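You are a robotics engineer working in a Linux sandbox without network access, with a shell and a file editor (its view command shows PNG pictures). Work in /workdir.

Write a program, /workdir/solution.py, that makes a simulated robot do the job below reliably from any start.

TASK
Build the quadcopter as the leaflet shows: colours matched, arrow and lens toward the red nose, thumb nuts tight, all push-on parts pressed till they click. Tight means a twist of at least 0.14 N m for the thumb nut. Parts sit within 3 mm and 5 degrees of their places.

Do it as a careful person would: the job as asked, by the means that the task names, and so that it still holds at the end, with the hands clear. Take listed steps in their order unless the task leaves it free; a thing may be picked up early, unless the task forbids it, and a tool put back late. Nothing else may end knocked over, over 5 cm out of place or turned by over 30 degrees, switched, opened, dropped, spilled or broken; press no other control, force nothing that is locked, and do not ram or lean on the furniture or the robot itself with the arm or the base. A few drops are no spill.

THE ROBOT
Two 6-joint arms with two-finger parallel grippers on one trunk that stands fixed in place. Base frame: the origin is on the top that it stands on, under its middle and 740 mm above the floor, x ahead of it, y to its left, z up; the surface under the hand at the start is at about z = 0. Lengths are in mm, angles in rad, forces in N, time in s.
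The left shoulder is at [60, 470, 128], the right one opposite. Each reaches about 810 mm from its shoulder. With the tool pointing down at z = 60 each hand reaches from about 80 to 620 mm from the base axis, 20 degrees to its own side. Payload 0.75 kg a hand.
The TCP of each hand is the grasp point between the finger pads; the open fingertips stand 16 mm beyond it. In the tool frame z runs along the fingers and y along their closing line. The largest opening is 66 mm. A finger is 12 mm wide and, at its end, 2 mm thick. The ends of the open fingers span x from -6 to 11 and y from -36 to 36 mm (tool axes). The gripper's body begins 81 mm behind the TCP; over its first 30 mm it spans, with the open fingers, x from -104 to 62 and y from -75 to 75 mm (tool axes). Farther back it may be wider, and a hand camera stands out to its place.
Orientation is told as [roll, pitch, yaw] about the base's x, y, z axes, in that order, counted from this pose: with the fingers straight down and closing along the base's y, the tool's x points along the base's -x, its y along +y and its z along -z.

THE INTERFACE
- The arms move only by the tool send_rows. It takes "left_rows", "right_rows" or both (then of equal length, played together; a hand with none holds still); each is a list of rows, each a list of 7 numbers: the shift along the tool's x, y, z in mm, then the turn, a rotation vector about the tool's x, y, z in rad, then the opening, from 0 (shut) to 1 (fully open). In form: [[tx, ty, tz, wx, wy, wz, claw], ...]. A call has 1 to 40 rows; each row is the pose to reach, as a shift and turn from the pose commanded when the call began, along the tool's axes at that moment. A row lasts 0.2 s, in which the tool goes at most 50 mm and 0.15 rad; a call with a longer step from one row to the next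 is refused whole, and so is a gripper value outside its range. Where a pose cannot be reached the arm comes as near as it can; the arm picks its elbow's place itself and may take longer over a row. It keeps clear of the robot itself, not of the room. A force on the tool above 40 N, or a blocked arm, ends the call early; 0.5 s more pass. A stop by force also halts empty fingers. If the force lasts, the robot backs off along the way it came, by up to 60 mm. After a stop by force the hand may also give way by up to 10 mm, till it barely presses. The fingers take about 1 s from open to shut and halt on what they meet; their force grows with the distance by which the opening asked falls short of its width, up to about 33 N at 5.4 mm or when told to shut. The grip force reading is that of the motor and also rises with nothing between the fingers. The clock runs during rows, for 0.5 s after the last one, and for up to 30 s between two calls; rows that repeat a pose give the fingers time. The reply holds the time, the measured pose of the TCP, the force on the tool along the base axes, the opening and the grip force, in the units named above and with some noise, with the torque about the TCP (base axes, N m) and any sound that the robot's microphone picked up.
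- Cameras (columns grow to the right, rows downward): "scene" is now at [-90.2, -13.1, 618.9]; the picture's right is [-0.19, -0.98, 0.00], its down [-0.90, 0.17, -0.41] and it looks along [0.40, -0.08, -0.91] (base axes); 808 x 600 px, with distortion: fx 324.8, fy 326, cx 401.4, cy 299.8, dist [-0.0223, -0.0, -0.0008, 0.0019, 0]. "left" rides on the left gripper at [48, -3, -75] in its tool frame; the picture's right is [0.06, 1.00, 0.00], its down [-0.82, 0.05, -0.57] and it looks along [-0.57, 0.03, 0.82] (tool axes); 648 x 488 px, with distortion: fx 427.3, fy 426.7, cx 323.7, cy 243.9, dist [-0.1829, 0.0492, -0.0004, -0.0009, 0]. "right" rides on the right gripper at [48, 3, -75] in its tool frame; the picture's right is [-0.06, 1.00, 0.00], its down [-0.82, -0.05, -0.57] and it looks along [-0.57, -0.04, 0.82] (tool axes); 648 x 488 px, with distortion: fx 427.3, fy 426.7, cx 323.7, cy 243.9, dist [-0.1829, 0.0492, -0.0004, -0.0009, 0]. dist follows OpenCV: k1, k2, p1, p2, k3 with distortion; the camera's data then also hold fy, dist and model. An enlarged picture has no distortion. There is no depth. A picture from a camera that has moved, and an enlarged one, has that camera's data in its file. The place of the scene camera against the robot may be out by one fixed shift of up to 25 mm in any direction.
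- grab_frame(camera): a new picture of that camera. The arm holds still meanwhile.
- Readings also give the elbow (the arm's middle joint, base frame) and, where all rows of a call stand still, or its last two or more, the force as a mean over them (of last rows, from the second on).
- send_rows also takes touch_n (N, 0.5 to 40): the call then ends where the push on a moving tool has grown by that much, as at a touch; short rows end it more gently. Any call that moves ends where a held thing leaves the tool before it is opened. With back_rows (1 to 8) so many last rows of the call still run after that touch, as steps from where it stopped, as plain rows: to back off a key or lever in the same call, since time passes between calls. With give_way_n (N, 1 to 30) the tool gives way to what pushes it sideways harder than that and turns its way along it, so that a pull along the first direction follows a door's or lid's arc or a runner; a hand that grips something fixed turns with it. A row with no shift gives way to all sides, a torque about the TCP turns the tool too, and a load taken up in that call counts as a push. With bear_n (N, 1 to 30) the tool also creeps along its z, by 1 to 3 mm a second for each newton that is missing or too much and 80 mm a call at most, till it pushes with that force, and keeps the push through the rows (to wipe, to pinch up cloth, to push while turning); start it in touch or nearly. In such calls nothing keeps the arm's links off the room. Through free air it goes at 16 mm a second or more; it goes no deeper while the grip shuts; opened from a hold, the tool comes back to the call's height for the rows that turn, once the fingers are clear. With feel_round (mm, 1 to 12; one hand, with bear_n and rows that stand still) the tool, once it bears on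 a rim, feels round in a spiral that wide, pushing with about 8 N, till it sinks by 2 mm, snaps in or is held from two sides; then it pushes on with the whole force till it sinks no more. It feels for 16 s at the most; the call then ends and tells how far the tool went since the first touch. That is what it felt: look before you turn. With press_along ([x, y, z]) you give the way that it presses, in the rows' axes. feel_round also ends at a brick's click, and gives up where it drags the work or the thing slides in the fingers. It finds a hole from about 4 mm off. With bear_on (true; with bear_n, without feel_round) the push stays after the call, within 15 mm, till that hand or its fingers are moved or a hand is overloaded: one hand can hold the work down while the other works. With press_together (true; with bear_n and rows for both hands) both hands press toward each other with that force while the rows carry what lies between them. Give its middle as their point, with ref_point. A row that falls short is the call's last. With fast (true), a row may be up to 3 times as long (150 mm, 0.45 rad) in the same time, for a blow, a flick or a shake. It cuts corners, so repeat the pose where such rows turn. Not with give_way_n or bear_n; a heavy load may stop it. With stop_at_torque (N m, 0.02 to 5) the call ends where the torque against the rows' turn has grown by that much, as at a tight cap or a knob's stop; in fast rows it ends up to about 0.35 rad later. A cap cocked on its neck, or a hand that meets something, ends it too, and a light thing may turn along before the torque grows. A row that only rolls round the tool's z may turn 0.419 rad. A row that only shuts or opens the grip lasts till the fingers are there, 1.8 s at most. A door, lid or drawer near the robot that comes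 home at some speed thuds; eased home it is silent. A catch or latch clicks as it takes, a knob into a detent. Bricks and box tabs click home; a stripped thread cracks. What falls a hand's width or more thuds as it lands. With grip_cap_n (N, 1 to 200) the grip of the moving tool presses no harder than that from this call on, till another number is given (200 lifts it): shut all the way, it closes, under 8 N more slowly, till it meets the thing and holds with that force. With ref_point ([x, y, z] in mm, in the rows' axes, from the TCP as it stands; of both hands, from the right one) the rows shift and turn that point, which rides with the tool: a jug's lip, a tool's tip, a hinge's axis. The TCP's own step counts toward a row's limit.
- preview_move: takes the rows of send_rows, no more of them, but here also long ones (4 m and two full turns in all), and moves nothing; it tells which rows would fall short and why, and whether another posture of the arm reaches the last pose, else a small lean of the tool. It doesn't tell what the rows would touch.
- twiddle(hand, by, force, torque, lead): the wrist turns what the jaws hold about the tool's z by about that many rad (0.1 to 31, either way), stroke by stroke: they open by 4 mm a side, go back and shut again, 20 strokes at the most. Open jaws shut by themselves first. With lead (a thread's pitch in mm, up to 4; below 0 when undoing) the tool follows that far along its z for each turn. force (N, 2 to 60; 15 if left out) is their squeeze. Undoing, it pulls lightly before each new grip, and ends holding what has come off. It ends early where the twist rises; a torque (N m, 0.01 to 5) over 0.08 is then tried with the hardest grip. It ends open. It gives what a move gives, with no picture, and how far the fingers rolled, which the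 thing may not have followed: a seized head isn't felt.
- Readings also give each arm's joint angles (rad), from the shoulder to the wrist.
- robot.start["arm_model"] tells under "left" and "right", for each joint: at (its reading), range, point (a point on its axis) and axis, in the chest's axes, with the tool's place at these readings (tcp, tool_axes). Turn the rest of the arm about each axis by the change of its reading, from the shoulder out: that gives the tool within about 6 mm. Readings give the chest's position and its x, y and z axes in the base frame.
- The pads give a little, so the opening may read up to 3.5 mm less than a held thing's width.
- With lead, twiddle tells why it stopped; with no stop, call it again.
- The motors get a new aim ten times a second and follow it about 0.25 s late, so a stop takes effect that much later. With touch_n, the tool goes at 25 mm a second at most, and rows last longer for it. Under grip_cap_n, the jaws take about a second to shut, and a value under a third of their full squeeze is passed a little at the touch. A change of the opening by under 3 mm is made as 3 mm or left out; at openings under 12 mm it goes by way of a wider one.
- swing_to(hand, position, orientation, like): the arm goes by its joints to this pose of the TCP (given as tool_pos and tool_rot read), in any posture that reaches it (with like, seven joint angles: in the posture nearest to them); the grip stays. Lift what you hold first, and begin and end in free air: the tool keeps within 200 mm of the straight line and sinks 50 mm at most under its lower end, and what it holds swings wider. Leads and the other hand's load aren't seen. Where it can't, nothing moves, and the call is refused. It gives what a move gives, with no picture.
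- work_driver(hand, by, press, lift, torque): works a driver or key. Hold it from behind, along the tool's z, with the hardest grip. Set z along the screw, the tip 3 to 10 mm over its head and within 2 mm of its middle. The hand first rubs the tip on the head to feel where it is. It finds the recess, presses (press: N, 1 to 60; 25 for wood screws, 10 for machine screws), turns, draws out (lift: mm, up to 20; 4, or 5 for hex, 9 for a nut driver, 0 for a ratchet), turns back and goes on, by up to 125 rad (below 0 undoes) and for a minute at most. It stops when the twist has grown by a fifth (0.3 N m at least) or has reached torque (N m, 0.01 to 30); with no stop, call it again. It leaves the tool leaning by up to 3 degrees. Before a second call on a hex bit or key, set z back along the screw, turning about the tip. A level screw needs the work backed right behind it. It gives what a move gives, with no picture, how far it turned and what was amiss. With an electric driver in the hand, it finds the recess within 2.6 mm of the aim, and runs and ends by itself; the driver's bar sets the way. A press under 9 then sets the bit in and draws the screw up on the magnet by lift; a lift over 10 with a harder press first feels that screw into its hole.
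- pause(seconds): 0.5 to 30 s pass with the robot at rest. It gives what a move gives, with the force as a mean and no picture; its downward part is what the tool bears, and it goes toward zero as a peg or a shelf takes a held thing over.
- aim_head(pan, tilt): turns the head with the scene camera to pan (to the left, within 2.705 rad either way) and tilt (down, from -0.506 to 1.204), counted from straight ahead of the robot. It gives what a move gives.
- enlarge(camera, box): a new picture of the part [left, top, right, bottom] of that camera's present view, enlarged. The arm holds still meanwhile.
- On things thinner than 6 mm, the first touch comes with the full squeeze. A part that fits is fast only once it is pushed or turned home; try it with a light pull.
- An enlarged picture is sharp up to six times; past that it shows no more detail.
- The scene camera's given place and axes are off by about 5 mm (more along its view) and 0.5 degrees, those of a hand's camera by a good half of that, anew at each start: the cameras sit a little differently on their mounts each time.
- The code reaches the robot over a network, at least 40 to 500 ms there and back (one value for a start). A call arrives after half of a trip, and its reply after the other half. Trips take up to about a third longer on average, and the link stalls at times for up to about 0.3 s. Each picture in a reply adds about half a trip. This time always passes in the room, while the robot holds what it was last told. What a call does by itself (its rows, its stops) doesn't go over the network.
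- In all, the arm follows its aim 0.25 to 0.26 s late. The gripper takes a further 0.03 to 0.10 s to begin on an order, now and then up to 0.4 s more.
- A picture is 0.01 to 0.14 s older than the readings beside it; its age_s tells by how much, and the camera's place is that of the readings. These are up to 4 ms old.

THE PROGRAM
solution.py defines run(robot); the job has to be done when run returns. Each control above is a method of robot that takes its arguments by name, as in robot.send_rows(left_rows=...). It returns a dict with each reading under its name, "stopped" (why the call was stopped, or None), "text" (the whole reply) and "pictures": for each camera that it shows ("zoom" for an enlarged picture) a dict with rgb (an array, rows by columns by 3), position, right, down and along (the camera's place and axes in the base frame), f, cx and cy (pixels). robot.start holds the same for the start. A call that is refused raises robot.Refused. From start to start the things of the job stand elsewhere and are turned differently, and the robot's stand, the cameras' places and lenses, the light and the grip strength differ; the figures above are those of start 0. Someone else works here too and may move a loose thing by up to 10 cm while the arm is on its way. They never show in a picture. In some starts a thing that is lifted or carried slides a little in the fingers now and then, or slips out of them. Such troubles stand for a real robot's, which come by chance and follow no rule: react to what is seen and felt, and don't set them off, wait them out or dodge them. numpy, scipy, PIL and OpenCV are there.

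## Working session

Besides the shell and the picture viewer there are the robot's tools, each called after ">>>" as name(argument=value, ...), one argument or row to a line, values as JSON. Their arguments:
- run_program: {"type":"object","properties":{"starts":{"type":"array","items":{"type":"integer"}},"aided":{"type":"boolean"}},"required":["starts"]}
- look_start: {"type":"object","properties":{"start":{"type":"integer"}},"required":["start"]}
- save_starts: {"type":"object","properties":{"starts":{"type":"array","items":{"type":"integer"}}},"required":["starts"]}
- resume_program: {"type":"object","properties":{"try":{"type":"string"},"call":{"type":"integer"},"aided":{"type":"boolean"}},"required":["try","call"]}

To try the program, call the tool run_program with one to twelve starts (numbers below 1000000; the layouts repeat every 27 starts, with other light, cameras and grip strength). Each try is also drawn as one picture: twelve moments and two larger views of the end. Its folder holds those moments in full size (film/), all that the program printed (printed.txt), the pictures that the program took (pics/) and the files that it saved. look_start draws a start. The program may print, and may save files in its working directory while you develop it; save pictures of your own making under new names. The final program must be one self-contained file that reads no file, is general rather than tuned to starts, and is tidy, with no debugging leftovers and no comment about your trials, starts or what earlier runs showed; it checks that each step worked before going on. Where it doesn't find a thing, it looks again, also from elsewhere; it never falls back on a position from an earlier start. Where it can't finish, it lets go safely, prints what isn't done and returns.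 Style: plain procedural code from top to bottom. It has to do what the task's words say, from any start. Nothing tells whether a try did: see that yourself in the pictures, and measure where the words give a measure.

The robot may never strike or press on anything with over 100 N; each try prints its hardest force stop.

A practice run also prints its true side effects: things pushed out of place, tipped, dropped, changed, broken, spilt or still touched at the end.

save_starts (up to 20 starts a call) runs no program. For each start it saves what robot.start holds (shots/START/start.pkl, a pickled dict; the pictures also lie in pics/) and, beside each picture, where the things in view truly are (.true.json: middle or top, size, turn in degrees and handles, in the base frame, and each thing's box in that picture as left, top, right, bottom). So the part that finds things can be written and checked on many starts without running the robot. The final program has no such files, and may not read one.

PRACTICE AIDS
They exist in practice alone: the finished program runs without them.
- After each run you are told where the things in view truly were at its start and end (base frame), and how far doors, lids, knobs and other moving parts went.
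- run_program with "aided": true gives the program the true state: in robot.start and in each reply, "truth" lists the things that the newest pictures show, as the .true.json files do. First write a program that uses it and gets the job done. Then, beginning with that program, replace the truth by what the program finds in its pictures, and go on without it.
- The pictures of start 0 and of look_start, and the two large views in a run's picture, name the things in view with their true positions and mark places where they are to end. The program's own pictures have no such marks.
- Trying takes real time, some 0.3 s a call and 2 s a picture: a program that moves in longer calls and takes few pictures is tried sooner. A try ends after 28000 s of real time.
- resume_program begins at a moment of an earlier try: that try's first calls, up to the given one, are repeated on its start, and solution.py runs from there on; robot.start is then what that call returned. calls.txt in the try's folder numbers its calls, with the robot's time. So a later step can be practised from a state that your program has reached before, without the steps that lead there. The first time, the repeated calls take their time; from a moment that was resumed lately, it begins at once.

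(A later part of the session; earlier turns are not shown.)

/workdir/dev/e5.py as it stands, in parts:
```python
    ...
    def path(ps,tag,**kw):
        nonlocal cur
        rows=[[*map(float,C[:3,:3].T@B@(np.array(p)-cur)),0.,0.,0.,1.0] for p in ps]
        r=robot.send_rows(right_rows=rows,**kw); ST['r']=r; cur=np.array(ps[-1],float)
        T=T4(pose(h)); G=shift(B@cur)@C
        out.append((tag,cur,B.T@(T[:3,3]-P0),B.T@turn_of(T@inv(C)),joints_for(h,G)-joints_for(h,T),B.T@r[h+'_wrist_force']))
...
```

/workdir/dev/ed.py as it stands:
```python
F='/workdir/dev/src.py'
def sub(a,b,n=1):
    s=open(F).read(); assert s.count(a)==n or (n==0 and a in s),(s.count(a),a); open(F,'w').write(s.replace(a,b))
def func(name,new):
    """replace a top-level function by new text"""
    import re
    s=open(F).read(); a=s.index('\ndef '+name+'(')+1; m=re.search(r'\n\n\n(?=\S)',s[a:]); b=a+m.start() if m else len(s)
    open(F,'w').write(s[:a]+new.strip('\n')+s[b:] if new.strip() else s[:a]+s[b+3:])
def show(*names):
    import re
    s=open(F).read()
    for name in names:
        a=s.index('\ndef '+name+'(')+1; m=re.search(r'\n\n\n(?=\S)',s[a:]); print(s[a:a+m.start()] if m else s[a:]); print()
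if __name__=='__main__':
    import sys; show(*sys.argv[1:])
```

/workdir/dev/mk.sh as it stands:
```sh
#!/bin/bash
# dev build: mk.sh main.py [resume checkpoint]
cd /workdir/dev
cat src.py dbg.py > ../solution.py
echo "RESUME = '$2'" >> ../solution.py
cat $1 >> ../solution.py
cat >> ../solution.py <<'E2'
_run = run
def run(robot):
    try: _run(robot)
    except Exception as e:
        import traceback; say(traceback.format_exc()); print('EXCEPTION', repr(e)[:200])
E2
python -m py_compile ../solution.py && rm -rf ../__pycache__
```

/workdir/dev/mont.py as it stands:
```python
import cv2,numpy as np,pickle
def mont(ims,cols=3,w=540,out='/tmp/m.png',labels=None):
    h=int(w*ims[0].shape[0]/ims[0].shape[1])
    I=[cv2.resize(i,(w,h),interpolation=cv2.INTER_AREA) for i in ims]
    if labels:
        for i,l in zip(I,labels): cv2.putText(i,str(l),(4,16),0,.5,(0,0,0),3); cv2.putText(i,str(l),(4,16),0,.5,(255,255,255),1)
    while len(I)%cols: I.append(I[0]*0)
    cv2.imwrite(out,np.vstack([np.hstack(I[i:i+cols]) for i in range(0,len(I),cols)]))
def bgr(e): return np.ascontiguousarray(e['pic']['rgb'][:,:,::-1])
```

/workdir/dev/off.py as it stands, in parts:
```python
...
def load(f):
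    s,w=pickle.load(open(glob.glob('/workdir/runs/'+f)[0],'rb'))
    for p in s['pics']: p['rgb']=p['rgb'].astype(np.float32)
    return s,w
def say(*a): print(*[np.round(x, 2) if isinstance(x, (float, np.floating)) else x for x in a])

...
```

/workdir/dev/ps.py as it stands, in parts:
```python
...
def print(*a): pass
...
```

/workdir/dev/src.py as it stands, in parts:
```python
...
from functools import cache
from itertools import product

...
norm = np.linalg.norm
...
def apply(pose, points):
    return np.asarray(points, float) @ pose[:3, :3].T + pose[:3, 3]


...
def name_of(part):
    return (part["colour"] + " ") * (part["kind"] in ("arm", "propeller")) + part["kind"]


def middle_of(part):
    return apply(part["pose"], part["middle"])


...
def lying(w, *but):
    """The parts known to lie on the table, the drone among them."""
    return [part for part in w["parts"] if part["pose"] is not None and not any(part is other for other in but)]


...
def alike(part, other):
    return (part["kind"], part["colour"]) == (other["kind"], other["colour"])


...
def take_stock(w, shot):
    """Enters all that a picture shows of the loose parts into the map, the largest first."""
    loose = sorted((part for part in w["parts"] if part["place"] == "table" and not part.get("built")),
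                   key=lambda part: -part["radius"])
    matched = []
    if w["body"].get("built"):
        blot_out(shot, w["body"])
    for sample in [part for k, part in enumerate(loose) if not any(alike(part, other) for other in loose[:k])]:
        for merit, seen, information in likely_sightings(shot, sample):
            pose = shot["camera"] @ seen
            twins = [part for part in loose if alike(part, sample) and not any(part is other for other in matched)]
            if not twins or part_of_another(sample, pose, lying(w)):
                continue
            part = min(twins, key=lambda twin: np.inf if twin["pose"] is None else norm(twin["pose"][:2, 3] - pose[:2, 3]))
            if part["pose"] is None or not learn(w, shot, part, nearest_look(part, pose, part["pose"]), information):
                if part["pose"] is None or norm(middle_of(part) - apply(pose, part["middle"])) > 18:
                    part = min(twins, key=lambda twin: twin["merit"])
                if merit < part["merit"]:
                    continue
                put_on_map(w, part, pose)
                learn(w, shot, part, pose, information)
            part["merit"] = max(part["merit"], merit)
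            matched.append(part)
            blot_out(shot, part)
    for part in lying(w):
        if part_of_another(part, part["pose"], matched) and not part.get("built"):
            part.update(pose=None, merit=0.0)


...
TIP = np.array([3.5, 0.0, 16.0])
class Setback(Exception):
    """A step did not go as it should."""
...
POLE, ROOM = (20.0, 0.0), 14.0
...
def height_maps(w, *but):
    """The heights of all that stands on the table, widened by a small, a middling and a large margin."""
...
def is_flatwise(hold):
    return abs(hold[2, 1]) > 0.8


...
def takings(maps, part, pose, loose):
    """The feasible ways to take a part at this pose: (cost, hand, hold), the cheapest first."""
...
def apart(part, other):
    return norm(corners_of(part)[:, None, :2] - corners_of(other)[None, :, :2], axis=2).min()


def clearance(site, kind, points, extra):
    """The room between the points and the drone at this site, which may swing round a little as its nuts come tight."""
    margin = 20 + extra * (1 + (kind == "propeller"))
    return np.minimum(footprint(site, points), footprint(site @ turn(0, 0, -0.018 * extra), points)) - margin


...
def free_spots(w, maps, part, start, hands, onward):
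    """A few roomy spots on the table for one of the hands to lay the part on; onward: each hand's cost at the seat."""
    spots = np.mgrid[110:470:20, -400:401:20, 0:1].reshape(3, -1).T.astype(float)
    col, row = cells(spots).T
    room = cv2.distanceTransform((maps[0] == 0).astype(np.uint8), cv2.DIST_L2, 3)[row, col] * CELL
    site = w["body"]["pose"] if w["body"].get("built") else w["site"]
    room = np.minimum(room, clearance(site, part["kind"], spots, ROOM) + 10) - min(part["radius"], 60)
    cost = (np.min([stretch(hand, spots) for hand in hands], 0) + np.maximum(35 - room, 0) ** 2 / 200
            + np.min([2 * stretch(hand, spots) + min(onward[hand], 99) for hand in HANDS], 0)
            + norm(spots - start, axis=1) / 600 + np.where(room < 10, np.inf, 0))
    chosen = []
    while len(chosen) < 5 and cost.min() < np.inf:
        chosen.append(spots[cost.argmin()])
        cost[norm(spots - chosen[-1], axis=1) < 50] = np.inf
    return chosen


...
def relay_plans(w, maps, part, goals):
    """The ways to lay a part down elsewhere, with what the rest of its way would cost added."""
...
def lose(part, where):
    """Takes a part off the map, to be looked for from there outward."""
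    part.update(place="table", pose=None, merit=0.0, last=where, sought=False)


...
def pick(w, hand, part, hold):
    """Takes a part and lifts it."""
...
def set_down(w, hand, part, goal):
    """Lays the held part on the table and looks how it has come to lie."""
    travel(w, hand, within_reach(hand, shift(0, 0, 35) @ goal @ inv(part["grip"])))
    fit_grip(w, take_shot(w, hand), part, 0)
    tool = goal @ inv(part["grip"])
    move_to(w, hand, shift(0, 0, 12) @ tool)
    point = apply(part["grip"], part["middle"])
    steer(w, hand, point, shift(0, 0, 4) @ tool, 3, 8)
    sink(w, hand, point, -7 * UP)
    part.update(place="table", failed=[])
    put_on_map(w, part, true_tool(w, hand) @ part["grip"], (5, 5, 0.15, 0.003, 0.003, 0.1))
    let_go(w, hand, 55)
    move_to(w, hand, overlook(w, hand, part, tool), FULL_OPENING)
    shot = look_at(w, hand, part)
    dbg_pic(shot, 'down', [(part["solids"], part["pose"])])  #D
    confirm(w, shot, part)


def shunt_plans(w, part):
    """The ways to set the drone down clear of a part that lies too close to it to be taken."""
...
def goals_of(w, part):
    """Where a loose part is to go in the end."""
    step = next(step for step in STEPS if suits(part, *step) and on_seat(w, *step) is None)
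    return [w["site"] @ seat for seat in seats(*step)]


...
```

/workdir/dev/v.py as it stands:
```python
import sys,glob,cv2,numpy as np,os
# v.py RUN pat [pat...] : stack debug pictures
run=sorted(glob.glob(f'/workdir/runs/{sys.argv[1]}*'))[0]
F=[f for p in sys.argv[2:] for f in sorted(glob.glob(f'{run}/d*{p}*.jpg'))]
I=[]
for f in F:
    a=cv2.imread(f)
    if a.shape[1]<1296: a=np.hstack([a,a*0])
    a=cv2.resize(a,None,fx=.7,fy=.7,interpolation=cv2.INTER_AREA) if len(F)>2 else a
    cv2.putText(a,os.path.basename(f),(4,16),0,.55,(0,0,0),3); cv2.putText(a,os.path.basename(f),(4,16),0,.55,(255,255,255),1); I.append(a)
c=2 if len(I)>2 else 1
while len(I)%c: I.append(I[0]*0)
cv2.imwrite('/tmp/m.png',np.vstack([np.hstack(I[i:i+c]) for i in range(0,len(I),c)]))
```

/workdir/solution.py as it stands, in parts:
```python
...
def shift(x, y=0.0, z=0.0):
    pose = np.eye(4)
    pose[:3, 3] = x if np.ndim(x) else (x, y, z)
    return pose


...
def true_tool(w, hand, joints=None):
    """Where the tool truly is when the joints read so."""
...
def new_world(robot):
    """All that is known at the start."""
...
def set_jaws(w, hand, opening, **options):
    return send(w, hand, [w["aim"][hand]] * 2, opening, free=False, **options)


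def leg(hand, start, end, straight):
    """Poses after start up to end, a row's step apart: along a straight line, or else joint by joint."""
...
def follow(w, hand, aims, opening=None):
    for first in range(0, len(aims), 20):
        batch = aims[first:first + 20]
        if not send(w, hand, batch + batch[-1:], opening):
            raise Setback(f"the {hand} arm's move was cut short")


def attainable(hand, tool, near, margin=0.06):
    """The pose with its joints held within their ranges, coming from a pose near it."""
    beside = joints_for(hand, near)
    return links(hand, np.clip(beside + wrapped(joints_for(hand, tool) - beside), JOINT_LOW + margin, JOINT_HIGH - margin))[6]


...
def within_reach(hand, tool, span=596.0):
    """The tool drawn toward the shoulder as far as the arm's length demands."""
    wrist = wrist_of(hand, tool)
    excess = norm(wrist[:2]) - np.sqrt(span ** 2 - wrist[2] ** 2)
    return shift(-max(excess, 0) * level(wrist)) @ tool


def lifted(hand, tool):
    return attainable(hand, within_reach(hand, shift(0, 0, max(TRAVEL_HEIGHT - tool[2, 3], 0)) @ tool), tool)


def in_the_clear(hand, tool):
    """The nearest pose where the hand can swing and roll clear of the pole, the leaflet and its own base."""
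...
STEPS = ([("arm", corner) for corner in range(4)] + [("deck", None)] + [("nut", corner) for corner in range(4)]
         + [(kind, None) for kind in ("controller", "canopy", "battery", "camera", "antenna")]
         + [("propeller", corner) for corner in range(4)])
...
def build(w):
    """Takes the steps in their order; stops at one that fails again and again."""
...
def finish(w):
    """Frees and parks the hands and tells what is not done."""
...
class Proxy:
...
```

```bash
cd /workdir/dev; cat > t71.py <<'E'
from off import *
f=sorted(glob.glob(f'/workdir/runs/059_start5/ck*setback.pkl'))[-1]
_,w=pickle.load(open(f,'rb'))
for p in lying(w):
    if norm(middle_of(p)[:2]-(206,65))<150: print(name_of(p),middle_of(p),-p['pose'][2,:3],p['merit'])
E
python t71.py;  grep -h '=====\|SETBACK\|TEXT\|####\|STOP' ../runs/059_start5/dbg.txt | awk -F'[][]' '$2>=327' | cut -c1-180 | head -14; python v.py 059_start1 0219 0221 0223 0225 0227 0229
```

```text
orange arm [205.9   65.3   11.92] [-0.09  0.99  0.07] 0.4996963594964739
orange arm [149.83 198.4   18.98] [-0.1   0.   -0.99] 0.5688327293715918
antenna [209.72  76.77   7.85] [ 1.   -0.    0.03] 0.6623560190200806
[327] ##### DROPPED orange arm [211.81 202.01  63.83] lean 0.0
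[335] ##### FOUND orange arm down [-0.1 -0.  -1. ] [190.87 144.32  18.92] [([191.0, 148.0, 19.0], 'tilt', 6)]
[335] ===== carry orange arm 1.5 left [190.87 144.32  18.92] [177.51 200.  ] pinch x 17.8
[353] send_rows TEXT stopped in row 5 (left hand): the held thing left the tool; the commanded pose is now the measured one ['stopped in row 5 (left hand): the held thing left the 
[353]    STOP left [204.6, 130.1, 144.4] [0.042, 0.251, -1.237] [-3.2, 9.4, -2.9] [1.197, 0.23, 0.0, 1.571, -0.052, 1.59, -0.04] rows 21
[353] SETBACK the orange arm slipped out of the fingers
[358] ##### FOUND orange arm down [-0.07  0.99  0.09] [205.91  65.04  11.51] [([208.0, 69.0, 12.0], 'tilt', 93)]
[358] ===== carry orange arm 10.3 left [139.78 104.44  18.76] [117.51 200.  ] pinch x 17.8
[390] ##### FOUND orange arm down [-0.09  0.99  0.07] [205.82  65.21  11.92] [([208.0, 69.0, 12.0], 'tilt', 93)]
[390] ===== carry body 0.0 right [234.85 -96.29  14.55] [ 242.76 -164.16] pinch x 0.0
[418] ##### FOUND orange arm down [-0.09  0.99  0.07] [205.9   65.3   11.92] [([208.0, 69.0, 12.0], 'tilt', 93)]
[418] SETBACK no way is found to move the orange arm
[420] ##### FOUND orange arm down [-0.09  0.99  0.07] [205.9   65.3   11.92] [([208.0, 69.0, 12.0], 'tilt', 93)]
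[420] SETBACK no way is found to move the orange arm
```

View /tmp/m.png

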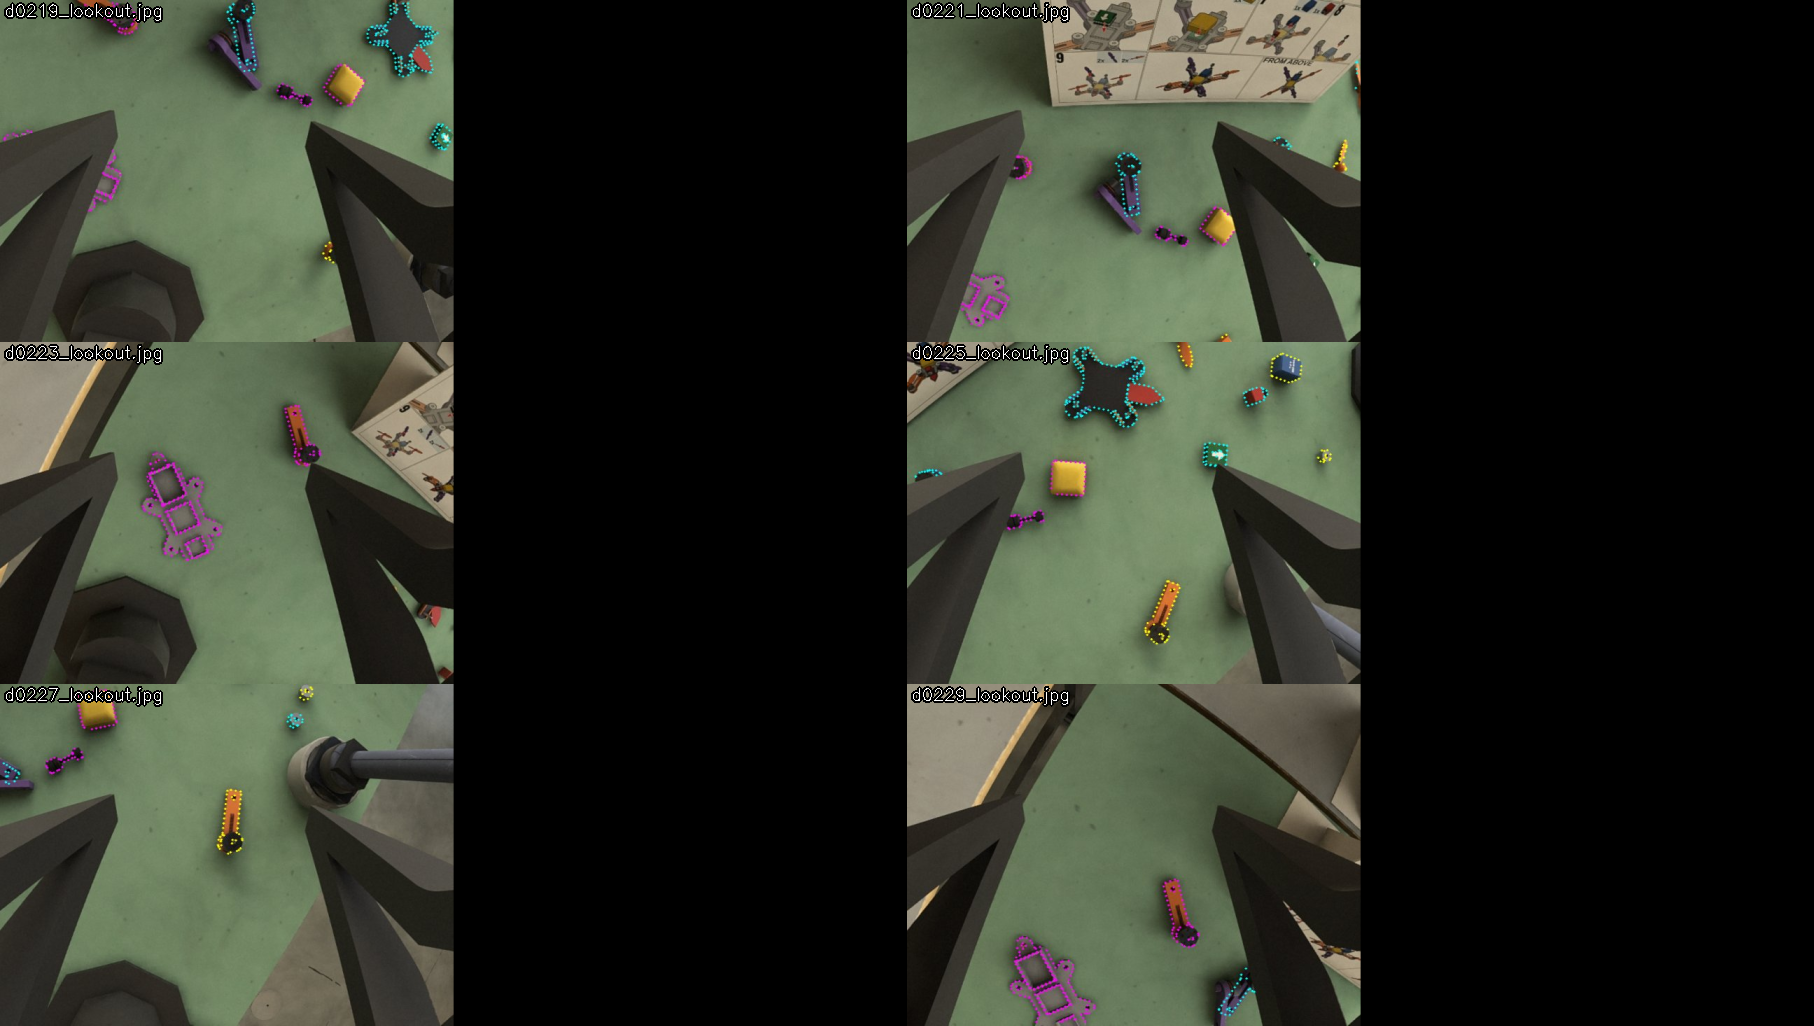

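```bash
cd /workdir/dev; cat > /tmp/p.py <<'E'
import sys; sys.path.insert(0,'/workdir/dev')
from ed import *
sub('''    for sample in [part for k, part in enumerate(loose) if not any(alike(part, other) for other in loose[:k])]:
''','''    samples = [part for k, part in enumerate(loose) if not any(alike(part, other) for other in loose[:k])]
    for sample in chain(samples, (part for part in loose if part["pose"] is None and w["surveyed"])):
''')
sub('from itertools import product','from itertools import chain, product')
sub('''    room = np.minimum(room, clearance(site, part["kind"], spots, ROOM) + 10) - min(part["radius"], 60)
''','''    unsure = [norm(spots - other["last"] * (1, 1, 0), axis=1) - other["radius"] for other in w["parts"]
              if other["pose"] is None and other["place"] != "drone"]
    room = np.min([room, clearance(site, part["kind"], spots, ROOM) + 10, *unsure], 0) - min(part["radius"], 60)
''')
sub('''    """Lays the held part on the table and looks how it has come to lie."""
''','''    """Lays the held part on the table and looks how it has come to lie."""
    part["last"] = apply(goal, part["middle"])
''')
func('carry','''def room_making(w, part):
    """A neighbour that may keep the fingers from a part, and the ways to lay it farther off.

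    Where there is none, the neighbours are to be looked for afresh.
    """
    neighbours = [other for other in lying(w, part, w["body"]) if apart(part, other) < 45]
    blocks = [bool(takings(height_maps(w, part, other), part, part["pose"], True)) for other in neighbours]
    for k in sorted(range(len(neighbours)), key=lambda k: apart(part, neighbours[k]) - 50 * blocks[k])[:3]:
        other = neighbours[k]
        plans = [plan for plan in relay_plans(w, height_maps(w, other), other, goals_of(w, other))
                 if norm(apply(plan[3], other["middle"]) - middle_of(part)) > part["radius"] + other["radius"] + 45]
        if plans:
            return other, plans
    plans = shunt_plans(w, part) if part is not w["body"] and apart(part, w["body"]) < 45 else []
    if plans:
        return w["body"], plans
    for other in neighbours + [part] * (part is not w["body"]):
        lose(other, middle_of(other))
    raise Setback(f"no way is found to move the {name_of(part)}")


def carry(w, part, plans):
    """Lays a part elsewhere on the table by the best of the plans; with none, it makes room around the part."""
    if not plans:
        part, plans = room_making(w, part)
    _, hand, hold, goal = plans[0]
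    say('===== carry', name_of(part), round(plans[0][0], 1), hand, middle_of(part), goal[:2, 3], 'pinch x', apply(hold, TIP)[0], is_flatwise(hold))  #D
    pick(w, hand, part, hold)
    set_down(w, hand, part, goal)
''')
E
python /tmp/p.py; cat > t72.py <<'E'
from off import *
import os
R='/workdir/runs/059_start1'
print([f for f in sorted(os.listdir(R+'/pics')) if f.endswith('png')][-60:-30]); print(sorted(f for f in os.listdir(R) if f.startswith('ck')))
print(open(R+'/calls.txt').read().split('\n')[215:223])
E
python t72.py | cut -c1-1500
```

```text
['164_left.png', '165_zoom.png', '168_left.png', '169_zoom.png', '176_left.png', '177_zoom.png', '187_left.png', '190_left.png', '192_left.png', '197_left.png', '198_zoom.png', '201_left.png', '202_zoom.png', '212_left.png', '213_zoom.png', '216_left.png', '226_left.png', '227_zoom.png', '229_left.png', '230_zoom.png', '234_left.png', '235_zoom.png', '243_left.png', '244_zoom.png', '254_left.png', '256_left.png', '259_left.png', '261_left.png', '263_left.png', '265_left.png']
['ck0030_survey.pkl', 'ck0047_setback.pkl', 'ck0099_setback.pkl', 'ck0152_setback.pkl', 'ck0211_setback.pkl', 'ck0244_setback.pkl', 'ck0274_setback.pkl', 'ck0304_setback.pkl']
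['216 347.9 s send_rows', '217 353.0 s send_rows', '218 355.3 s send_rows', '219 355.5 s grab_frame', '220 359.4 s send_rows', '221 359.6 s grab_frame', '222 364.0 s send_rows', '223 364.2 s grab_frame']
```

```bash
cd /workdir/dev; cat > x28.py <<'E'
_pick = pick
DROP = dict(left=0, flat=False)
def pick(w, hand, part, hold):
    _pick(w, hand, part, hold)
    rng = DROP['rng']
    if is_flatwise(hold): DROP['flat'] = False
    if part['kind'] in DROP['kinds'] and DROP['left'] > 0 and rng.uniform() < 0.8:
        DROP['left'] -= 1; DROP['flat'] = rng.uniform() < 0.3
        if rng.uniform() < 0.6:
            up = lifted(hand, w['aim'][hand]); follow(w, hand, leg(hand, w['aim'][hand], up, True))
            to = in_the_clear(hand, shift(*rng.uniform(-60, 60, 2)) @ up)
            w['held'][hand] = None
            follow(w, hand, leg(hand, w['aim'][hand], attainable(hand, within_reach(hand, to), up), False)[:3], w['reply'][hand + '_opening'] + 8); w['held'][hand] = part
        set_jaws(w, hand, w['reply'][hand + '_opening'] + 8)
        say('##### DROPPED', name_of(part), apply(true_tool(w, hand) @ part['grip'], part['middle']))
        raise Setback('dropped on purpose')
_turning_holds = turning_holds
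def turning_holds(part, pose, loose):
    return [(c - 60 * (DROP['flat'] and is_flatwise(h)), h) for c, h in _turning_holds(part, pose, loose)]
_checkpoint = checkpoint
def checkpoint(w, tag):
    _checkpoint(w, tag)
    if tag != 'setback': DROP['left'] = 1
def run(robot):
    robot = Proxy(robot); w = new_world(robot)
    DROP.update(rng=np.random.default_rng(int(abs(robot.start['left_tool_pos'][0] * 10)) + 1), kinds=('arm', 'deck'))
    del STEPS[5:]
    global goals_of
    build(w); finish(w)
E
python - <<'E'
s=open('/workdir/dev/x28.py').read()
s=s.replace("    del STEPS[5:]\n    global goals_of\n    build(w); finish(w)\n","""    global is_done
    _is_done = is_done
    is_done = lambda w, kind, corner: kind not in ('arm', 'deck') or _is_done(w, kind, corner)
    build(w); finish(w)
""")
open('/workdir/dev/x28.py','w').write(s)
E
./mk.sh x28.py; cat > undef.py <<'E'
import ast,builtins,sys,symtable
src=open(sys.argv[1]).read(); top=symtable.symtable(src,'x','exec')
G={s.get_name() for s in top.get_symbols() if s.is_assigned() or s.is_imported() or s.is_namespace()}|set(dir(builtins))
used=set()
def walk(t):
    for s in t.get_symbols():
        if s.is_referenced() and (s.is_global() or t is top):
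            used.add(s.get_name())
            if s.get_name() not in G: print('UNDEFINED',s.get_name(),'in',t.get_name())
        if t.get_type()=='function' and s.is_local() and not s.is_referenced() and not s.get_name().startswith('_') and len(sys.argv)>2:
            if not any(s.get_name() in [x.get_name() for x in c.get_symbols()] for c in t.get_children()): print('unused local',s.get_name(),'in',t.get_name())
    for c in t.get_children(): walk(c)
walk(top)
if len(sys.argv)>2: print('unused globals',sorted(G-used-set(dir(builtins))))
E
python undef.py ../solution.py
```

```text
(no output)
```

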